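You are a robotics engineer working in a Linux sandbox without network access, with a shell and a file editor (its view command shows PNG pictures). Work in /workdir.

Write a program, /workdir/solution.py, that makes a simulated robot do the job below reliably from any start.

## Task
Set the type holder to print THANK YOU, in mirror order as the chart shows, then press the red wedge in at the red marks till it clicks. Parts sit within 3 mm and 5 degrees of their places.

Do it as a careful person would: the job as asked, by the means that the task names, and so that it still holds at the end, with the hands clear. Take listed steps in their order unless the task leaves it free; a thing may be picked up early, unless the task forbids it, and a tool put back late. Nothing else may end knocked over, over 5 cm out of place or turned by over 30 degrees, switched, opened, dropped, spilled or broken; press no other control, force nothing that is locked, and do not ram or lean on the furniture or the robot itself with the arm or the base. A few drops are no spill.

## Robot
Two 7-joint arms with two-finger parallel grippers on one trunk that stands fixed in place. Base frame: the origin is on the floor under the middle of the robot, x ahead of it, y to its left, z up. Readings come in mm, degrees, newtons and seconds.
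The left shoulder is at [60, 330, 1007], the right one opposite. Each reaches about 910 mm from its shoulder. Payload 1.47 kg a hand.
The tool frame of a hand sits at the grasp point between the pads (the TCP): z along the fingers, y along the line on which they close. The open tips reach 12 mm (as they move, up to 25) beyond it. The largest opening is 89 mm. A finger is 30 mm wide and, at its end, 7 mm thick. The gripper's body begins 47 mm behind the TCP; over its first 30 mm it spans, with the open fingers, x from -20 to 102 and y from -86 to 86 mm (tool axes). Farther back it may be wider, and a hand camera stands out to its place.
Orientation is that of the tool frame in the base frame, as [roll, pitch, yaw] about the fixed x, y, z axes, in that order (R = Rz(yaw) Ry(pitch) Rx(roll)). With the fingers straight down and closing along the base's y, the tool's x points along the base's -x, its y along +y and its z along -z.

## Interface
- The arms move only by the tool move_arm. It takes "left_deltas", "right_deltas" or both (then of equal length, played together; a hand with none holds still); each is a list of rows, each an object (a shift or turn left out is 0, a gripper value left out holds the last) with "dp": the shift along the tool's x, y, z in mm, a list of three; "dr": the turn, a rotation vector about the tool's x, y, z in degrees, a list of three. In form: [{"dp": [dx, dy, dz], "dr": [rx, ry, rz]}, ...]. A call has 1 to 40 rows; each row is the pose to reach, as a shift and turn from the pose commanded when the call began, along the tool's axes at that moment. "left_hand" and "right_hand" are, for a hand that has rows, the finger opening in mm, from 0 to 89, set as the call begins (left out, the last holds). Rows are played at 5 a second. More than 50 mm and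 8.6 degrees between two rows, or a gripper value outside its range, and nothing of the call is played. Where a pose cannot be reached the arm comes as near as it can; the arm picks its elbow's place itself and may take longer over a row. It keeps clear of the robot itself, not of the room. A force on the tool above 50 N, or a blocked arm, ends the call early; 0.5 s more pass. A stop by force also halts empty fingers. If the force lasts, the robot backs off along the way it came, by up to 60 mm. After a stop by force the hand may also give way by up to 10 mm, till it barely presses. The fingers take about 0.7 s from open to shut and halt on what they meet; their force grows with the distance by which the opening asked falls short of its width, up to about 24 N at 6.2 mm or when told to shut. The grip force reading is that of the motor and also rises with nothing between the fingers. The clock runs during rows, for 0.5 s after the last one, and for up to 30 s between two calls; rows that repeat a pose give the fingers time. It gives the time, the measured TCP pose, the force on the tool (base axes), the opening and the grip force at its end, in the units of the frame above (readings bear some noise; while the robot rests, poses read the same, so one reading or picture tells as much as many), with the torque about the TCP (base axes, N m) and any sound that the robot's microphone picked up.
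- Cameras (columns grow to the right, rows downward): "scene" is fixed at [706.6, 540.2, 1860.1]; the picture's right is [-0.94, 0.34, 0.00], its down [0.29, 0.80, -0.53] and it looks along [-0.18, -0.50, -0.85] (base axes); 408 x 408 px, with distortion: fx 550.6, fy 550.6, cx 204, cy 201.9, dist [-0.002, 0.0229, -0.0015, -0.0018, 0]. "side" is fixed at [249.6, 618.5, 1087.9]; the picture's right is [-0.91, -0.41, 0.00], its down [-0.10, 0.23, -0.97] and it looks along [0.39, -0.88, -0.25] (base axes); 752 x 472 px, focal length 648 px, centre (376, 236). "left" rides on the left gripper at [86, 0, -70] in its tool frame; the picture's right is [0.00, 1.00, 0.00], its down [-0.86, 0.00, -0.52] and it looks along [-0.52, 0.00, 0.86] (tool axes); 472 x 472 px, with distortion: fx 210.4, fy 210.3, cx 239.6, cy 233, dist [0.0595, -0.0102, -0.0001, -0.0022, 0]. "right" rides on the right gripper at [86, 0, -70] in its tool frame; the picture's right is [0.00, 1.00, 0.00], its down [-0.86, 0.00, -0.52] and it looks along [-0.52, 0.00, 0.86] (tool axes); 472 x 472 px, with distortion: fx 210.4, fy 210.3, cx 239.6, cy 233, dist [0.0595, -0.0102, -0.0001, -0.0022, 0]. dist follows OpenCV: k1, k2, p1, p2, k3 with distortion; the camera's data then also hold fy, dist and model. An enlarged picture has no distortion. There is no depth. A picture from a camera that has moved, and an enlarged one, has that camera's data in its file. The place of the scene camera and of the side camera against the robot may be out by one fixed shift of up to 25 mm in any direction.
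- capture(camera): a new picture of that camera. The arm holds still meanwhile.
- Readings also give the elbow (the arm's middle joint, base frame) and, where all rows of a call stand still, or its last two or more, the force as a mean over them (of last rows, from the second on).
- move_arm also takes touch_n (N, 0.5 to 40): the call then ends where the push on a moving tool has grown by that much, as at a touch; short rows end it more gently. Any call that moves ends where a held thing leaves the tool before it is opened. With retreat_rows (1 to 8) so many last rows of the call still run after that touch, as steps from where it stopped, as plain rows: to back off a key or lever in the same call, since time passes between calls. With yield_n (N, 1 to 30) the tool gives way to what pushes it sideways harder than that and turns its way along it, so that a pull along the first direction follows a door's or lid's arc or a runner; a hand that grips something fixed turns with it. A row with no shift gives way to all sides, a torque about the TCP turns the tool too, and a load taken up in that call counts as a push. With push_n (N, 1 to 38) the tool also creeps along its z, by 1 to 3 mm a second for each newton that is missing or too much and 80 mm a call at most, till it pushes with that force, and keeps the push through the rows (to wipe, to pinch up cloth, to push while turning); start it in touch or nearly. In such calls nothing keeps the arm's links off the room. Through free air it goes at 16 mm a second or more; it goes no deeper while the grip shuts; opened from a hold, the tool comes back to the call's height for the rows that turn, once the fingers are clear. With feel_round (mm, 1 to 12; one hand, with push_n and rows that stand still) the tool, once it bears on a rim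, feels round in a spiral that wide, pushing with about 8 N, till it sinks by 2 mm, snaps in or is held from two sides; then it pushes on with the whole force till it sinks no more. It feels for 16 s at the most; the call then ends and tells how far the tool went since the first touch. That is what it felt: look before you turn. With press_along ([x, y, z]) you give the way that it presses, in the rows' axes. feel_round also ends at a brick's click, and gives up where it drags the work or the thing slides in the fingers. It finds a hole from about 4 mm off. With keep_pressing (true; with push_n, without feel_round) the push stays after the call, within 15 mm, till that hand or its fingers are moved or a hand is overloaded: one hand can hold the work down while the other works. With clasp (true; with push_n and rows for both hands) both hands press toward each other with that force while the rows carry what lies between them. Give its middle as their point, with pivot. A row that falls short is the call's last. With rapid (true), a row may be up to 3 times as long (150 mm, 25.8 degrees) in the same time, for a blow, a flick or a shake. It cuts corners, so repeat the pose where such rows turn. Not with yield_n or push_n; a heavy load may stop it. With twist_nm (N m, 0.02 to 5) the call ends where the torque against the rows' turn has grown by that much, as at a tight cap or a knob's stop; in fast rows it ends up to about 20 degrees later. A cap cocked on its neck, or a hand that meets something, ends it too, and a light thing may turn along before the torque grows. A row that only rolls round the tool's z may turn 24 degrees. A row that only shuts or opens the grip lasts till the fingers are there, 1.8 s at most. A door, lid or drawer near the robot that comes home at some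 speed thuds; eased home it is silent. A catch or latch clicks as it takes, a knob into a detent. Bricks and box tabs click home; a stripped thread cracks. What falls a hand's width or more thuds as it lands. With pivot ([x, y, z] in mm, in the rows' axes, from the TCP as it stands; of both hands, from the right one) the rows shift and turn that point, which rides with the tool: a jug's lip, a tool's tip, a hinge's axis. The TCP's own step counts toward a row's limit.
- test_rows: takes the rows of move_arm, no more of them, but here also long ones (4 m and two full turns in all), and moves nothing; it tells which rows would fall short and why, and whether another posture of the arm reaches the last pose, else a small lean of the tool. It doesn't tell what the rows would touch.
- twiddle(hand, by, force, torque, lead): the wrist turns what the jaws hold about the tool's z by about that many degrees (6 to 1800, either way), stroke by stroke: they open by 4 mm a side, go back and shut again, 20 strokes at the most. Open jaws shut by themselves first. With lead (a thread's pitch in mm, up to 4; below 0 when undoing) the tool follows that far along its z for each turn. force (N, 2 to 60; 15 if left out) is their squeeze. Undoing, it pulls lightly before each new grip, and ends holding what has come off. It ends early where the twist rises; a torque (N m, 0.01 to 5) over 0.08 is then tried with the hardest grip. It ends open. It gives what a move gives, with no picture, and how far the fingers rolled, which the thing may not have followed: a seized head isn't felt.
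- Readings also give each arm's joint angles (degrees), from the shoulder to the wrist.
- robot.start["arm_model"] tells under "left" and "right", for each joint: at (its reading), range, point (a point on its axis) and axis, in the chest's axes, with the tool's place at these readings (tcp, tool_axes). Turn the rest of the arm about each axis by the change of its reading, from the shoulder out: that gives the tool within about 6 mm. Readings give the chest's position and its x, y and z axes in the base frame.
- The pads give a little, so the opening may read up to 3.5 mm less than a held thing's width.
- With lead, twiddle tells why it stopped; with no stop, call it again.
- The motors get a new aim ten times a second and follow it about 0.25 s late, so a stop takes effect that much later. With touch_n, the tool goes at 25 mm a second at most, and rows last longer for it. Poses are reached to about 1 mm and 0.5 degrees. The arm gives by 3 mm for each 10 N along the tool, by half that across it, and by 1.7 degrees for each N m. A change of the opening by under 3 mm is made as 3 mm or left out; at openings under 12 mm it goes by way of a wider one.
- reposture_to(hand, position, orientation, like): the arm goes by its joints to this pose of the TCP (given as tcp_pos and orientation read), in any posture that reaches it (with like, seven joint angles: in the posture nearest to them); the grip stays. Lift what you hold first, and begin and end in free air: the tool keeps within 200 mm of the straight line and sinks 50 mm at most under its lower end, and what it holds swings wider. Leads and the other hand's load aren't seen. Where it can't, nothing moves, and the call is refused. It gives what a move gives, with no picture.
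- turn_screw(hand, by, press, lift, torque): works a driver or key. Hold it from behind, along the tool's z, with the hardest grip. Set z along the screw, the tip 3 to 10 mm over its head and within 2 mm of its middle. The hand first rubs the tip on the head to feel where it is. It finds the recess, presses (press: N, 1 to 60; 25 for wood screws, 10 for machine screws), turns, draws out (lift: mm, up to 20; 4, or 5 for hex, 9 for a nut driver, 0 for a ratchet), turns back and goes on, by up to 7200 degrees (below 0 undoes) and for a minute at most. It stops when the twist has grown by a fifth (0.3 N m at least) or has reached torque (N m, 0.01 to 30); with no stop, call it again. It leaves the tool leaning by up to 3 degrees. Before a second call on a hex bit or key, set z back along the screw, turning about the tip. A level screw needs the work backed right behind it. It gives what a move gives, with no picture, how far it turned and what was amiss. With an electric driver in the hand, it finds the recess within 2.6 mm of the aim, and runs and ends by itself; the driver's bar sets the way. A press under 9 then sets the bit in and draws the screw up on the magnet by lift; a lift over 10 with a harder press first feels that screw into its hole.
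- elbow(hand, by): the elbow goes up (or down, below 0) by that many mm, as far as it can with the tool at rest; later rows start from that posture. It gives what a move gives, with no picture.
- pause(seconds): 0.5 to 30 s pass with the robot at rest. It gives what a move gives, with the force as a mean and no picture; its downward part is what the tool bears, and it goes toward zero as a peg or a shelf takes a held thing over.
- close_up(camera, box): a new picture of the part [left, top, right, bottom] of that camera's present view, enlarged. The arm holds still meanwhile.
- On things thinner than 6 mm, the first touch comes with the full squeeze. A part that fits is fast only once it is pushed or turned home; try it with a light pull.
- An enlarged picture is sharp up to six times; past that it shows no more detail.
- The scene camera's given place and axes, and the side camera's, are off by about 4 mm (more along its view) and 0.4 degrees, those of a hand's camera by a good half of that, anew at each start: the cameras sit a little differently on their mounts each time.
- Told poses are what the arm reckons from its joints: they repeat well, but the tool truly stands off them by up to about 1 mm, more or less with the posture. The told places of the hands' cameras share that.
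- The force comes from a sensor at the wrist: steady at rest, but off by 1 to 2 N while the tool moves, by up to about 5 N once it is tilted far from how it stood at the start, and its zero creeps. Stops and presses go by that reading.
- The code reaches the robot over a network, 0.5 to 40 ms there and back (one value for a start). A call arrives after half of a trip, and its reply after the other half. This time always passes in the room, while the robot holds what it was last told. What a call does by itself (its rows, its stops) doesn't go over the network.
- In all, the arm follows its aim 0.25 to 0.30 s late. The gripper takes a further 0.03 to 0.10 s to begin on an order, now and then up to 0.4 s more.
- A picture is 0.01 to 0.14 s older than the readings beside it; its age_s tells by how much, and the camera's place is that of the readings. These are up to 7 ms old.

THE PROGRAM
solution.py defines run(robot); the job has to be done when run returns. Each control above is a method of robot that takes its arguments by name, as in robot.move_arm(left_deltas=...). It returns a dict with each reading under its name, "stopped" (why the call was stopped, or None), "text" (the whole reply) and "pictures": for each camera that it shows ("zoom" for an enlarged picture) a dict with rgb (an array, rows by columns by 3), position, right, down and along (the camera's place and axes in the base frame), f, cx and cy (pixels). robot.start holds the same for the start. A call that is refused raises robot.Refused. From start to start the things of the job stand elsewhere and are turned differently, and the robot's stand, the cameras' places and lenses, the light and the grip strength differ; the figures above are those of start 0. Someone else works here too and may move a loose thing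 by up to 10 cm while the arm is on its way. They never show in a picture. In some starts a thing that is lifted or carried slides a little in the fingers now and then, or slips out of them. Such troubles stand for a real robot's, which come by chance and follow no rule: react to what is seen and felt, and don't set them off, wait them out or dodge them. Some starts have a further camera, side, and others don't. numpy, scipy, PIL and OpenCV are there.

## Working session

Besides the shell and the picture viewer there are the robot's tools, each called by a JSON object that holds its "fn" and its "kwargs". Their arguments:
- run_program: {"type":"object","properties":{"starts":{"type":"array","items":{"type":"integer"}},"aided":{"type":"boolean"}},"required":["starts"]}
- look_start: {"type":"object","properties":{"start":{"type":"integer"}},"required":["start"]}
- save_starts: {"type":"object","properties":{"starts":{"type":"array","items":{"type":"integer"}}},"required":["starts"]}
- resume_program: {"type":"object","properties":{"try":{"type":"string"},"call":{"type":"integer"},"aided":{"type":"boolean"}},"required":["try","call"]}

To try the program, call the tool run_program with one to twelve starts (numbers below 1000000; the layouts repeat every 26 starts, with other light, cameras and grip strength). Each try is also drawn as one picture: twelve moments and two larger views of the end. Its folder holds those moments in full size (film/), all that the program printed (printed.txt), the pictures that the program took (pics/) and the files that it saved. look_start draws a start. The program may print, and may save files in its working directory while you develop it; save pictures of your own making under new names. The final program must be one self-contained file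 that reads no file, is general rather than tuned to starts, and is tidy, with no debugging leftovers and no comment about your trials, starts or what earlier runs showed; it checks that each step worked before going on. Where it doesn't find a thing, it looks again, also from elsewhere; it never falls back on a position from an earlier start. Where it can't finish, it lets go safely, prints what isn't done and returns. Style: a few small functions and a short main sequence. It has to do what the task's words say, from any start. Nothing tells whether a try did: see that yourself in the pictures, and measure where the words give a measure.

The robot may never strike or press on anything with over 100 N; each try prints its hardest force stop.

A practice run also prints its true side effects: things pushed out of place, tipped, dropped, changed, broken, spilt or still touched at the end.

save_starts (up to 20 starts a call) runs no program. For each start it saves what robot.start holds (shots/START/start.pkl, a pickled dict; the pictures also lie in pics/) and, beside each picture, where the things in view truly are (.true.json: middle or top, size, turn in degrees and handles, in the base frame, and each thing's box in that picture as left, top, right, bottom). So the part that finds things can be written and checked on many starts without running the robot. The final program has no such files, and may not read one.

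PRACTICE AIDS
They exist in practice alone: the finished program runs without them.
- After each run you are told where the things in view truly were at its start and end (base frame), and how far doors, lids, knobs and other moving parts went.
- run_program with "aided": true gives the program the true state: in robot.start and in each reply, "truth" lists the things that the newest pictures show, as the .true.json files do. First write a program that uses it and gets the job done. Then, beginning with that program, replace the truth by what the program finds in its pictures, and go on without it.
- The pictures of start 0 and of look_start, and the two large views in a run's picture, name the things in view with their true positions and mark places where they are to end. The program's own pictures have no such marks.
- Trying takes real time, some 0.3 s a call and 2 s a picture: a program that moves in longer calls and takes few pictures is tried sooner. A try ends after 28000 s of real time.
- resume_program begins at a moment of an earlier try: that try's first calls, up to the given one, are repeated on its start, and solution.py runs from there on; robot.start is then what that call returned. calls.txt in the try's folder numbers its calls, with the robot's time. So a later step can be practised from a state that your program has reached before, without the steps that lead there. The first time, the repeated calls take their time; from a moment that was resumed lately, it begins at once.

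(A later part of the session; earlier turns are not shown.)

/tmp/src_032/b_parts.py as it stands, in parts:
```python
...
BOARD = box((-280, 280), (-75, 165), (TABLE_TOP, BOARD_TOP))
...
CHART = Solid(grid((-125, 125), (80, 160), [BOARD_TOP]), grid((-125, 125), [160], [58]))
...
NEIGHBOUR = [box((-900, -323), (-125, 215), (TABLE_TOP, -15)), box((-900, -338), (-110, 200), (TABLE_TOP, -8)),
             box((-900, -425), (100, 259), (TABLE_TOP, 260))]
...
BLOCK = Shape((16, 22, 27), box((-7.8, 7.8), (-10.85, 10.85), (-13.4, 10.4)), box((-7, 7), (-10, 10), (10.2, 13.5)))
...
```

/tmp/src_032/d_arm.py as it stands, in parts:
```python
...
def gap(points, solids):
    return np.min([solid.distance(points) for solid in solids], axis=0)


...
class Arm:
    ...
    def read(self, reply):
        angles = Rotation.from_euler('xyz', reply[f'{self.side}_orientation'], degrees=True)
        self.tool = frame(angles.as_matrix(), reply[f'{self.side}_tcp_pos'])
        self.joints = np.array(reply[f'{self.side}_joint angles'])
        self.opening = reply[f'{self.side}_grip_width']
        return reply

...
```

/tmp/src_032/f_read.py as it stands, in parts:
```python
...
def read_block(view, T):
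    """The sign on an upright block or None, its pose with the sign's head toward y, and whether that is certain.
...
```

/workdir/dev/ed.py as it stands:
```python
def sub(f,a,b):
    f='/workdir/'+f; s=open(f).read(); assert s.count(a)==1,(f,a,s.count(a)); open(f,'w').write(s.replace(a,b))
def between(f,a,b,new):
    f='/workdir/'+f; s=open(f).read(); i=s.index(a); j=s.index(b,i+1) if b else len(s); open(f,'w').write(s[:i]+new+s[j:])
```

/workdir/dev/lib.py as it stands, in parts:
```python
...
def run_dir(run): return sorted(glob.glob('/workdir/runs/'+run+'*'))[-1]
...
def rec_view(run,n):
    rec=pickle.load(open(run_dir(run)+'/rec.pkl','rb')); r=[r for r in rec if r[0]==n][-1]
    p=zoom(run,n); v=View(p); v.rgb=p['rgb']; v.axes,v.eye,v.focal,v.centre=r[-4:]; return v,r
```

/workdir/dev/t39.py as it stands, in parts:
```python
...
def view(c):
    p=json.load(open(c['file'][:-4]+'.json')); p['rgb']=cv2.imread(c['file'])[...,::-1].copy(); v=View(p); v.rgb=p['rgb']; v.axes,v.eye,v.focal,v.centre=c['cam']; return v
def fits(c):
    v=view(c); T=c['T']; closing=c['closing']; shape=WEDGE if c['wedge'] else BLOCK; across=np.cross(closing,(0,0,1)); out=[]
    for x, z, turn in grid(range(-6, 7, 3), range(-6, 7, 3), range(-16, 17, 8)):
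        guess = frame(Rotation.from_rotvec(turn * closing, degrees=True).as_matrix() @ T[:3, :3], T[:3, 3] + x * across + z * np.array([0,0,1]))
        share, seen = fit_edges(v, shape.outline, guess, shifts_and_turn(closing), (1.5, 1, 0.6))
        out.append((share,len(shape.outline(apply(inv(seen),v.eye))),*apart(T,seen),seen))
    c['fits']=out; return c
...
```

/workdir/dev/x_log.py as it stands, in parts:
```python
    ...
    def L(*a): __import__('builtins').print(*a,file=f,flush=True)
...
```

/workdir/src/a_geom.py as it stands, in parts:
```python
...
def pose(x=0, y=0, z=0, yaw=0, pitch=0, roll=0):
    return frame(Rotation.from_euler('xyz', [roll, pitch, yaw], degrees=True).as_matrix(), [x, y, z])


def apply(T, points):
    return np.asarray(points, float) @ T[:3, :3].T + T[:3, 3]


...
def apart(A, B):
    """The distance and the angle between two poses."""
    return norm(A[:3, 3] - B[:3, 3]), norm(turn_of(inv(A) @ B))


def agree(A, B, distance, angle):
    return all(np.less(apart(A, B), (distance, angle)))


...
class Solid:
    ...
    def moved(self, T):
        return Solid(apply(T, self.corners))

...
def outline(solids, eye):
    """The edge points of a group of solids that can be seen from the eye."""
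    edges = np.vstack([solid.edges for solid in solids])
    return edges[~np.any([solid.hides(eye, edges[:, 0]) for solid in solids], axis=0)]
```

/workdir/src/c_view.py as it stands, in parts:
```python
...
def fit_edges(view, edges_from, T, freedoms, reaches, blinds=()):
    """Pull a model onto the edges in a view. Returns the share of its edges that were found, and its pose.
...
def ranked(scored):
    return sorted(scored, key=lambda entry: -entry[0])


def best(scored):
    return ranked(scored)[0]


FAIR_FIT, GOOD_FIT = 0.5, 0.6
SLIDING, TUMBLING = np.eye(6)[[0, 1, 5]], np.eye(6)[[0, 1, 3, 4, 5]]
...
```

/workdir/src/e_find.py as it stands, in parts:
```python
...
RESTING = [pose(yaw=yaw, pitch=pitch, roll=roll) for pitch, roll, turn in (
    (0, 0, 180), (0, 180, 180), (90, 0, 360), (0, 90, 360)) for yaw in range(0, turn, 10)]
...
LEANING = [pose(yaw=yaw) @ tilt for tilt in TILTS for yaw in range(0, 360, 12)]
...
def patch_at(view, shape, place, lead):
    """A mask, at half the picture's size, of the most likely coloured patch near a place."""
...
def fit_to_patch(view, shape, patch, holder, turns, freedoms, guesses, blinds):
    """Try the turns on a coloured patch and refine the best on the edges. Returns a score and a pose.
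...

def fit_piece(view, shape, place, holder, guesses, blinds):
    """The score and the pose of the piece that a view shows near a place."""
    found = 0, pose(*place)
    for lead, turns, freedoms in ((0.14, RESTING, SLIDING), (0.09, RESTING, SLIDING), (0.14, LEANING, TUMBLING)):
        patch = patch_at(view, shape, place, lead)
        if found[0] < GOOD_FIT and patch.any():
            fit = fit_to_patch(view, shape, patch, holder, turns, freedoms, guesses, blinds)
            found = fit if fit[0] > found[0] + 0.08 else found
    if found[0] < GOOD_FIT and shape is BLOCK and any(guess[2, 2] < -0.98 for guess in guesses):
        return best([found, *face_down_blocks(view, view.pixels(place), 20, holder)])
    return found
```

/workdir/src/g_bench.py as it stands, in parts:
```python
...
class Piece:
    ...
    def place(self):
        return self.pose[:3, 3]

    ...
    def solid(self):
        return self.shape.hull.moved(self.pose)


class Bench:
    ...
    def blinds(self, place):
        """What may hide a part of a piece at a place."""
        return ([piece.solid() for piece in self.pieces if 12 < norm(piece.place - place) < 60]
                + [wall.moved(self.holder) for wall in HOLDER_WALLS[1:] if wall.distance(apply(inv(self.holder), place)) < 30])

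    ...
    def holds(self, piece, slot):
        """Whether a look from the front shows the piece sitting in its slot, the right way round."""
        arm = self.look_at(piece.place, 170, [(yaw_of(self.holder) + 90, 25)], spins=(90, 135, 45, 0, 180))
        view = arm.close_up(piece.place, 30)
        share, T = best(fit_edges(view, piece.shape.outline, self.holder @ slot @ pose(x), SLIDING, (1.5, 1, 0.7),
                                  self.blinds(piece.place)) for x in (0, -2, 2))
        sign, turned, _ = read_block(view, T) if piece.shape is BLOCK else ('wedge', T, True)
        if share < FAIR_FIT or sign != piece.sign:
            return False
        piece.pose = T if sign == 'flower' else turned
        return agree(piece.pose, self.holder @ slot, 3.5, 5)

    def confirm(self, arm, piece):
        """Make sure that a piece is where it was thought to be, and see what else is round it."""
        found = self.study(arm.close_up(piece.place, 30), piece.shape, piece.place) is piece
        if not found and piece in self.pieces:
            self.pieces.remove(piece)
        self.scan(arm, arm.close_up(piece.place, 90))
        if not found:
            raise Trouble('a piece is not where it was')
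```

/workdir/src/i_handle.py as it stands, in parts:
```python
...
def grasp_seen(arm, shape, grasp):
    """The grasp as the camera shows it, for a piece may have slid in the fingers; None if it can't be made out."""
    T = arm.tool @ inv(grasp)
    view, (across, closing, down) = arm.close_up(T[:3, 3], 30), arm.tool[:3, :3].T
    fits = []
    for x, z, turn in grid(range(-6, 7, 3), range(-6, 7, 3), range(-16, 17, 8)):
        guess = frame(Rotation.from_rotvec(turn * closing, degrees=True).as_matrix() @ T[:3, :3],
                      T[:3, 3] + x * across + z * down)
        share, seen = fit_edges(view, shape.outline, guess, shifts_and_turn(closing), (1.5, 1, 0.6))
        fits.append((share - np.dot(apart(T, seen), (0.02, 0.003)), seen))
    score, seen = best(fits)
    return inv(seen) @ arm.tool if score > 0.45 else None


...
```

View /workdir/v/a.png

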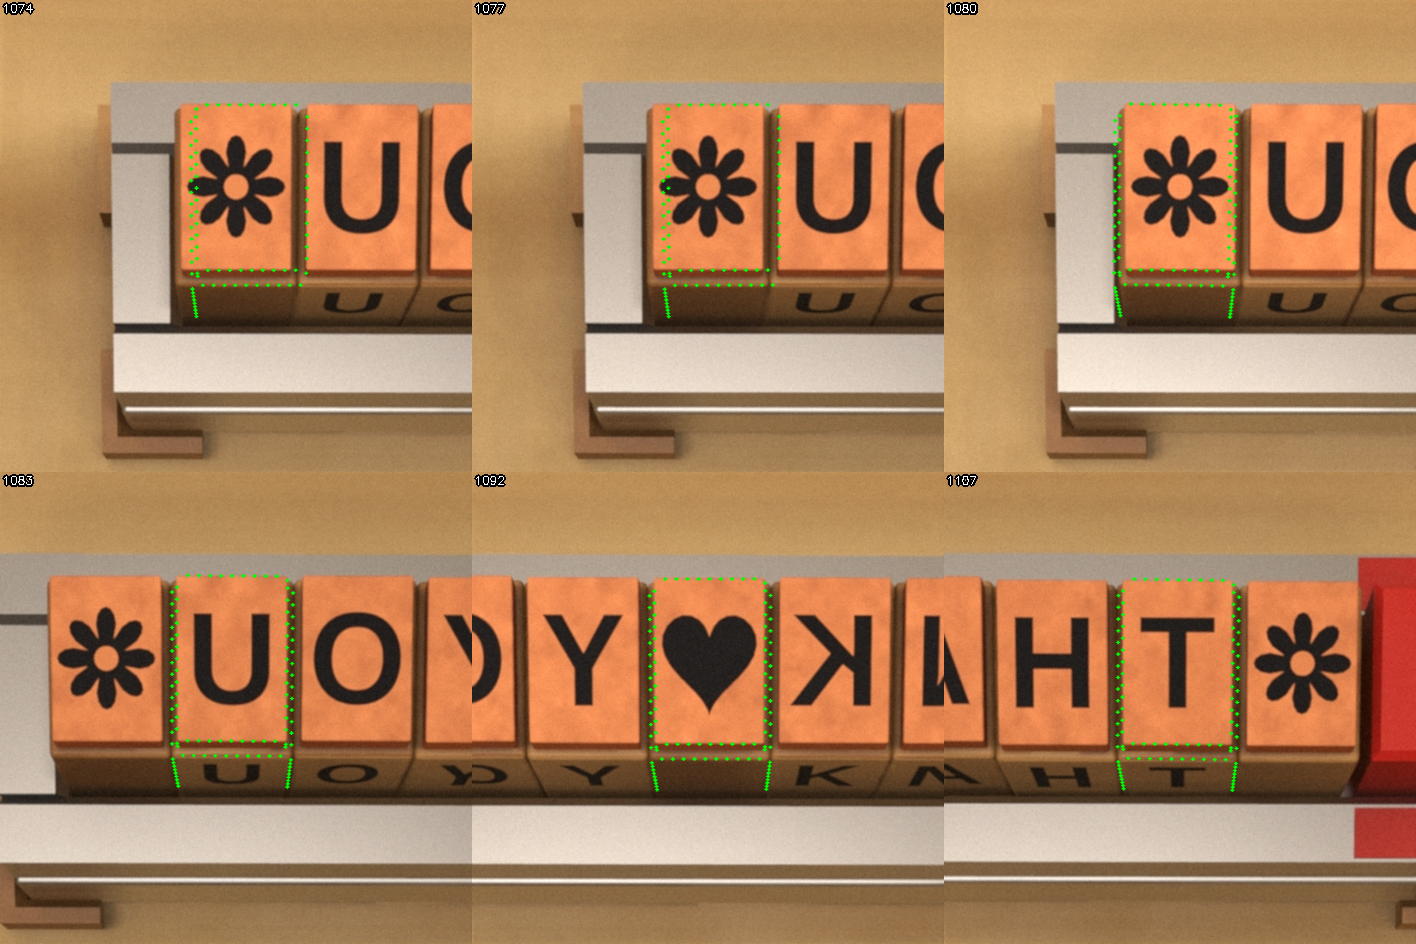

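```bash
cd /workdir && export OMP_NUM_THREADS=1 && ls -la /tmp/grasps.pkl && python3 dev/t40.py; d=$(ls -d runs/034_start29*); grep -n " fit " $d/log.txt | awk '{print}' | grep -v "t0.0\|t90.0" | head -20; cat dev/t34.py dev/ed.py dev/build.sh dev/smoke.py
```

```text
-rw-r--r-- 1 agent agent 13332688 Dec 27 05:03 /tmp/grasps.pkl
old slot 299 a>3,5,10: [np.int64(5), np.int64(2), np.int64(0)] d>2,4: [np.int64(15), np.int64(2)] minshare 0.58 | old wedge 47 a>3,5,10: [np.int64(28), np.int64(6), np.int64(0)] d>2,4: [np.int64(14), np.int64(0)] minshare 0.71 | old board 118 a>3,5,10: [np.int64(36), np.int64(34), np.int64(26)] d>2,4: [np.int64(52), np.int64(17)] minshare 0.43 | 
n slot 299 a>3,5,10: [np.int64(6), np.int64(3), np.int64(1)] d>2,4: [np.int64(16), np.int64(2)] minshare 0.58 | n wedge 47 a>3,5,10: [np.int64(28), np.int64(6), np.int64(0)] d>2,4: [np.int64(14), np.int64(0)] minshare 0.71 | n board 118 a>3,5,10: [np.int64(20), np.int64(16), np.int64(8)] d>2,4: [np.int64(39), np.int64(8)] minshare 0.43 | 
n-.3 slot 299 a>3,5,10: [np.int64(5), np.int64(2), np.int64(0)] d>2,4: [np.int64(15), np.int64(2)] minshare 0.58 | n-.3 wedge 47 a>3,5,10: [np.int64(28), np.int64(6), np.int64(0)] d>2,4: [np.int64(14), np.int64(0)] minshare 0.71 | n-.3 board 118 a>3,5,10: [np.int64(20), np.int64(16), np.int64(9)] d>2,4: [np.int64(39), np.int64(9)] minshare 0.43 | 
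n-.3b slot 299 a>3,5,10: [np.int64(7), np.int64(3), np.int64(0)] d>2,4: [np.int64(15), np.int64(2)] minshare 0.60 | n-.3b wedge 47 a>3,5,10: [np.int64(27), np.int64(6), np.int64(0)] d>2,4: [np.int64(14), np.int64(1)] minshare 0.71 | n-.3b board 118 a>3,5,10: [np.int64(28), np.int64(25), np.int64(15)] d>2,4: [np.int64(49), np.int64(13)] minshare 0.49 | 
n-.4 slot 299 a>3,5,10: [np.int64(7), np.int64(3), np.int64(0)] d>2,4: [np.int64(15), np.int64(2)] minshare 0.60 | n-.4 wedge 47 a>3,5,10: [np.int64(27), np.int64(6), np.int64(0)] d>2,4: [np.int64(14), np.int64(1)] minshare 0.71 | n-.4 board 118 a>3,5,10: [np.int64(28), np.int64(26), np.int64(17)] d>2,4: [np.int64(49), np.int64(14)] minshare 0.49 | 
sqrt slot 299 a>3,5,10: [np.int64(5), np.int64(2), np.int64(0)] d>2,4: [np.int64(15), np.int64(2)] minshare 0.58 | sqrt wedge 47 a>3,5,10: [np.int64(28), np.int64(6), np.int64(0)] d>2,4: [np.int64(14), np.int64(0)] minshare 0.71 | sqrt board 118 a>3,5,10: [np.int64(23), np.int64(18), np.int64(10)] d>2,4: [np.int64(42), np.int64(10)] minshare 0.43 | 
17:28  fit W 0.73 [ 94.5 -51.4 -17.6] y103.9 t86.7
295:419  fit B 0.53 [220.8 -52.4 -12.2] y-179.2 t85.5d
466:660  fit B 0.69 [-148.8  -47.1  -11. ] y-134.4 t88.8d
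483:689  fit B 0.62 [-150.5  -47.3  -10.5] y-132.6 t85.8d
720:1059  fit B 0.66 [-196.3  -49.2  -10.4] y88.8 t87.2
744:1089  fit B 0.66 [-196.4  -49.3  -10.5] y88.7 t87.3
757:1110  fit B 0.65 [-196.2  -49.4  -10.4] y88.7 t87.4
774:1135  fit B 0.67 [-196.5  -48.4   -9.6] y92.3 t82.0
exec(open('/workdir/dev/lib.py').read())
for name in ('991_noplan','996_noplan','895_noplan'):
    b,a=restore('032_start44',name); p=min(b.pieces,key=lambda p:norm(p.pose-a[0])); t0=time.time()
    r=plan_move(b,p,a[1],False); H=inv(b.holder)
    print(name,time.time()-t0, r and (r[0].side,(H@p.pose@r[1])[:3].round(2),(H@r[2])[:3,3],grasp_width(BLOCK,r[1])))
for n in (861,879,893,921,943,951,965):
    v,r=rec_view('032_start44',n); t0=time.time(); s,T=fit_piece(v,BLOCK,r[3][:3,3],b.holder,[],[w.moved(b.holder) for w in HOLDER_WALLS[1:]]); A=H@T
    print(n,round(s,2),A[:3,3],'z',A[:3,2],'x',A[:3,0],round(time.time()-t0,1))
def sub(f,a,b):
    f='/workdir/'+f; s=open(f).read(); assert s.count(a)==1,(f,a,s.count(a)); open(f,'w').write(s.replace(a,b))
def between(f,a,b,new):
    f='/workdir/'+f; s=open(f).read(); i=s.index(a); j=s.index(b,i+1) if b else len(s); open(f,'w').write(s[:i]+new+s[j:])
#!/bin/bash
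cd /workdir; cat src/[a-z]_*.py "$@" > solution.py; python3 -c "import ast;ast.parse(open('solution.py').read())"; wc -l solution.py
# runs solution.py against a stub that follows orders and always shows one picture
import pickle,runpy,os,json,cv2,numpy as np
os.makedirs('/tmp/smoke',exist_ok=True); os.chdir('/tmp/smoke')
class R:
    class Refused(Exception): pass
    def __init__(s): s.start=pickle.load(open('/workdir/shots/35/start.pkl','rb')); s.r=dict(s.start,stopped=None); s.n=0
    def close_up(s,camera,box):
        f='/workdir/runs/021_start35/pics/001_zoom'; p=json.load(open(f+'.json')); p['rgb']=cv2.imread(f+'.png')[...,::-1].copy(); s.n+=1
        if s.n>6: raise KeyboardInterrupt
        return dict(pictures={'zoom':p})
    def reposture_to(s,hand,position,orientation,like):
        s.r=dict(s.r,**{hand+'_tcp_pos':position,hand+'_orientation':orientation,hand+'_joint angles':like}); return s.r
    def move_arm(s,**k): return s.r
    pause=move_arm
try: runpy.run_path('/workdir/solution.py')['run'](R())
except KeyboardInterrupt: print('smoke ok')
```

```bash
cd /workdir && export OMP_NUM_THREADS=1 && cp -r src /tmp/src_034 && python3 - <<'E'
exec(open('/workdir/dev/ed.py').read())
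sub('src/i_handle.py','''        fits.append((share - np.dot(apart(T, seen), (0.02, 0.003)), seen))
    score, seen = best(fits)
    return inv(seen) @ arm.tool if score > 0.45 else None
''','''        evidence = (share - 0.3) * len(shape.outline(apply(inv(seen), view.eye))) / 120
        fits.append((evidence - np.dot(apart(T, seen), (0.02, 0.003)), share, seen))
    _, share, seen = best(fits)
    return inv(seen) @ arm.tool if share > FAIR_FIT else None
''')
between('src/g_bench.py','''        share, T = best(fit_edges(view, piece.shape.outline''','''    def confirm(''','''        for share, T in ranked(fit_edges(view, piece.shape.outline, self.holder @ slot @ pose(x), SLIDING,
                                         (1.5, 1, 0.7), self.blinds(piece.place)) for x in (0, -2, 2)):
            sign, turned, _ = read_block(view, T) if piece.shape is BLOCK else ('wedge', T, True)
            if share > FAIR_FIT and sign == piece.sign:
                piece.pose = T if sign == 'flower' else turned
                return agree(piece.pose, self.holder @ slot, 3.5, 5)
        return False

''')
between('src/e_find.py','def fit_piece(','''    if found[0] < GOOD_FIT and shape is BLOCK''','''def is_steady(shape, T, props):
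    """Whether a piece at the pose T lies flat or has one of the props to lean on."""
    points = apply(T, shape.points)
    return abs(T[2, :3]).max() > 0.98 or gap(points[points[:, 2] > points[:, 2].min() + 6], props).min() < 4


def fit_piece(view, shape, place, holder, guesses, blinds):
    """The score and the pose of the piece that a view shows near a place."""
    found, props = (0, pose(*place)), [*blinds, *(solid.moved(holder) for solid in (BOARD, CHART, *NEIGHBOUR))]
    for lead, turns, freedoms in ((0.14, RESTING, SLIDING), (0.09, RESTING, SLIDING), (0.14, LEANING, TUMBLING)):
        patch = patch_at(view, shape, place, lead)
        if found[0] < GOOD_FIT and patch.any():
            score, T = fit_to_patch(view, shape, patch, holder, turns, freedoms, guesses, blinds)
            if score > found[0] + (0.08 if is_steady(shape, T, props) else 0.25):
                found = score, T
''')
E
python3 dev/t34.py
cat > dev/t41.py <<'E'
exec(open('/workdir/dev/lib.py').read())
import re
run='034_start29'; L=open(run_dir(run)+'/log.txt').read()
x=list(map(float,re.findall(r'-?\d+\.?\d*',[l for l in L.split('\n') if l.startswith('holder')][-1]))); H=pose(*x[:3],yaw=x[3]); print(x)
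for dz in (0,-4,4):
  for n in (660,689,1059,1089,1135):
    v,r=rec_view(run,n); t0=time.time(); s,T=fit_piece(v,BLOCK,r[3][:3,3],pose(z=dz)@H,[],[]); A=inv(H)@T
    print(dz,n,round(s,2),A[:3,3],'up',A[2,:3],round(time.time()-t0,1))
E
python3 dev/t41.py
```

```text
991_noplan 5.177873849868774 ('right', array([[-1.  ,  0.  ,  0.  , 58.68],
       [ 0.  ,  1.  , -0.  , -1.58],
       [-0.  , -0.  , -1.  , 27.3 ]]), array([160. , -50. , -12.7]), 27)
996_noplan 4.940526247024536 ('right', array([[-1.  ,  0.  ,  0.  , 59.48],
       [ 0.  ,  1.  , -0.  , -1.75],
       [-0.  , -0.  , -1.  , 27.3 ]]), array([160. , -50. , -12.7]), 27)
895_noplan 12.057306051254272 ('right', array([[-1.  ,  0.  ,  0.  , 62.24],
       [-0.  ,  1.  , -0.  , -0.26],
       [-0.  , -0.  , -1.  , 27.12]]), array([160.  , -50.  , -12.88]), 28)
861 0.89 [62.3   0.11  2.22] z [ 0.99 -0.1  -0.  ] x [ 0.05  0.5  -0.87] 0.8
879 0.85 [62.64  0.28  2.19] z [ 1.  -0.1  0. ] x [ 0.05  0.5  -0.87] 0.8
893 0.85 [62.52 -0.11  2.21] z [ 1.  -0.1  0. ] x [ 0.05  0.5  -0.87] 0.8
921 0.8 [62.37  0.39  2.43] z [ 0.99 -0.11  0.02] x [ 0.07  0.5  -0.86] 0.9
943 0.86 [62.45  0.19  2.19] z [ 0.99 -0.1   0.  ] x [ 0.05  0.5  -0.87] 0.8
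951 0.72 [62.53  0.53  2.22] z [ 0.99 -0.1  -0.  ] x [ 0.05  0.5  -0.87] 0.8
965 0.84 [59.63 -0.65  2.09] z [ 1.   -0.08  0.01] x [ 0.04  0.47 -0.88] 0.8
[631.7, -156.6, 777.2, -90.00487606250519]
0 660 0.55 [-150.97  -46.94  -16.2 ] up [-1. -0.  0.] 0.6
0 689 0.48 [-153.23  -47.56  -16.2 ] up [-1. -0.  0.] 0.6
0 1059 0.56 [-198.87  -49.03  -16.2 ] up [-1.  0.  0.] 0.6
0 1089 0.56 [-198.91  -49.16  -16.2 ] up [-1.  0.  0.] 0.6
0 1135 0.45 [-198.2   -48.74  -16.2 ] up [-1.  0.  0.] 0.6
-4 660 0.68 [-150.97  -47.07  -20.2 ] up [-1.  0.  0.] 0.2
-4 689 0.71 [-153.05  -47.67  -20.2 ] up [-1. -0.  0.] 0.2
-4 1059 0.61 [-198.67  -49.15  -20.2 ] up [-1.  0.  0.] 0.2
-4 1089 0.64 [-198.72  -49.26  -20.2 ] up [-1.  0.  0.] 0.2
-4 1135 0.72 [-198.17  -48.78  -20.2 ] up [-1.  0.  0.] 0.2
4 660 0.48 [-149.11  -44.84   -9.15] up [0. 1. 0.] 0.6
4 689 0.42 [-155.51  -48.76   -9.15] up [0. 1. 0.] 0.6
4 1059 0.53 [-199.08  -49.    -12.2 ] up [-1.  0.  0.] 0.6
4 1089 0.51 [-199.1   -49.16  -12.2 ] up [-1.  0.  0.] 0.6
4 1135 0.52 [-200.29  -50.86   -9.15] up [0. 1. 0.] 0.6
```

```bash
cd /workdir && bash dev/build.sh dev/x_log.py && python3 dev/smoke.py && cat dev/sum.py && df -h /workdir | tail -1
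```

```text
1340 solution.py
smoke ok
# sum.py RUNPREFIX : digest of the logs
import sys,glob,re,collections
for d in sorted(glob.glob('/workdir/runs/'+sys.argv[1]+'*'),key=lambda d:(d[:17],int(d.split('start')[1]))):
    try: L=open(d+'/log.txt').read().split('\n')
    except OSError: continue
    s=int(d.split('start')[1]); n=sum(' SET ' in l for l in L); t=[l.split()[-1] for l in L if 'PRESSED' in l]
    print(f"== {d[14:]} L{s%26} set {n} plans {sum(' PLAN ' in l for l in L)} surveys {sum(l.startswith('SURVEY') for l in L)} pressed {t} calF {sum(l.startswith('cal') and 'False' in l for l in L)}")
    ev=[l[:110] for l in L if '!! work_on' in l or 'NOPLAN' in l or 'Error' in l or 'trying again' in l or '!! set_piece' in l]
    ev+=[l.split()[0]+' '+l[l.index('HEARD'):] for l in L if 'HEARD' in l and 'snap' not in l]
    for l in ev[:int(sys.argv[2]) if len(sys.argv)>2 else 8]: print('    ',l.replace('!! work_on ',''))
/dev/vda        252G  4.8G   77G   6% /
```

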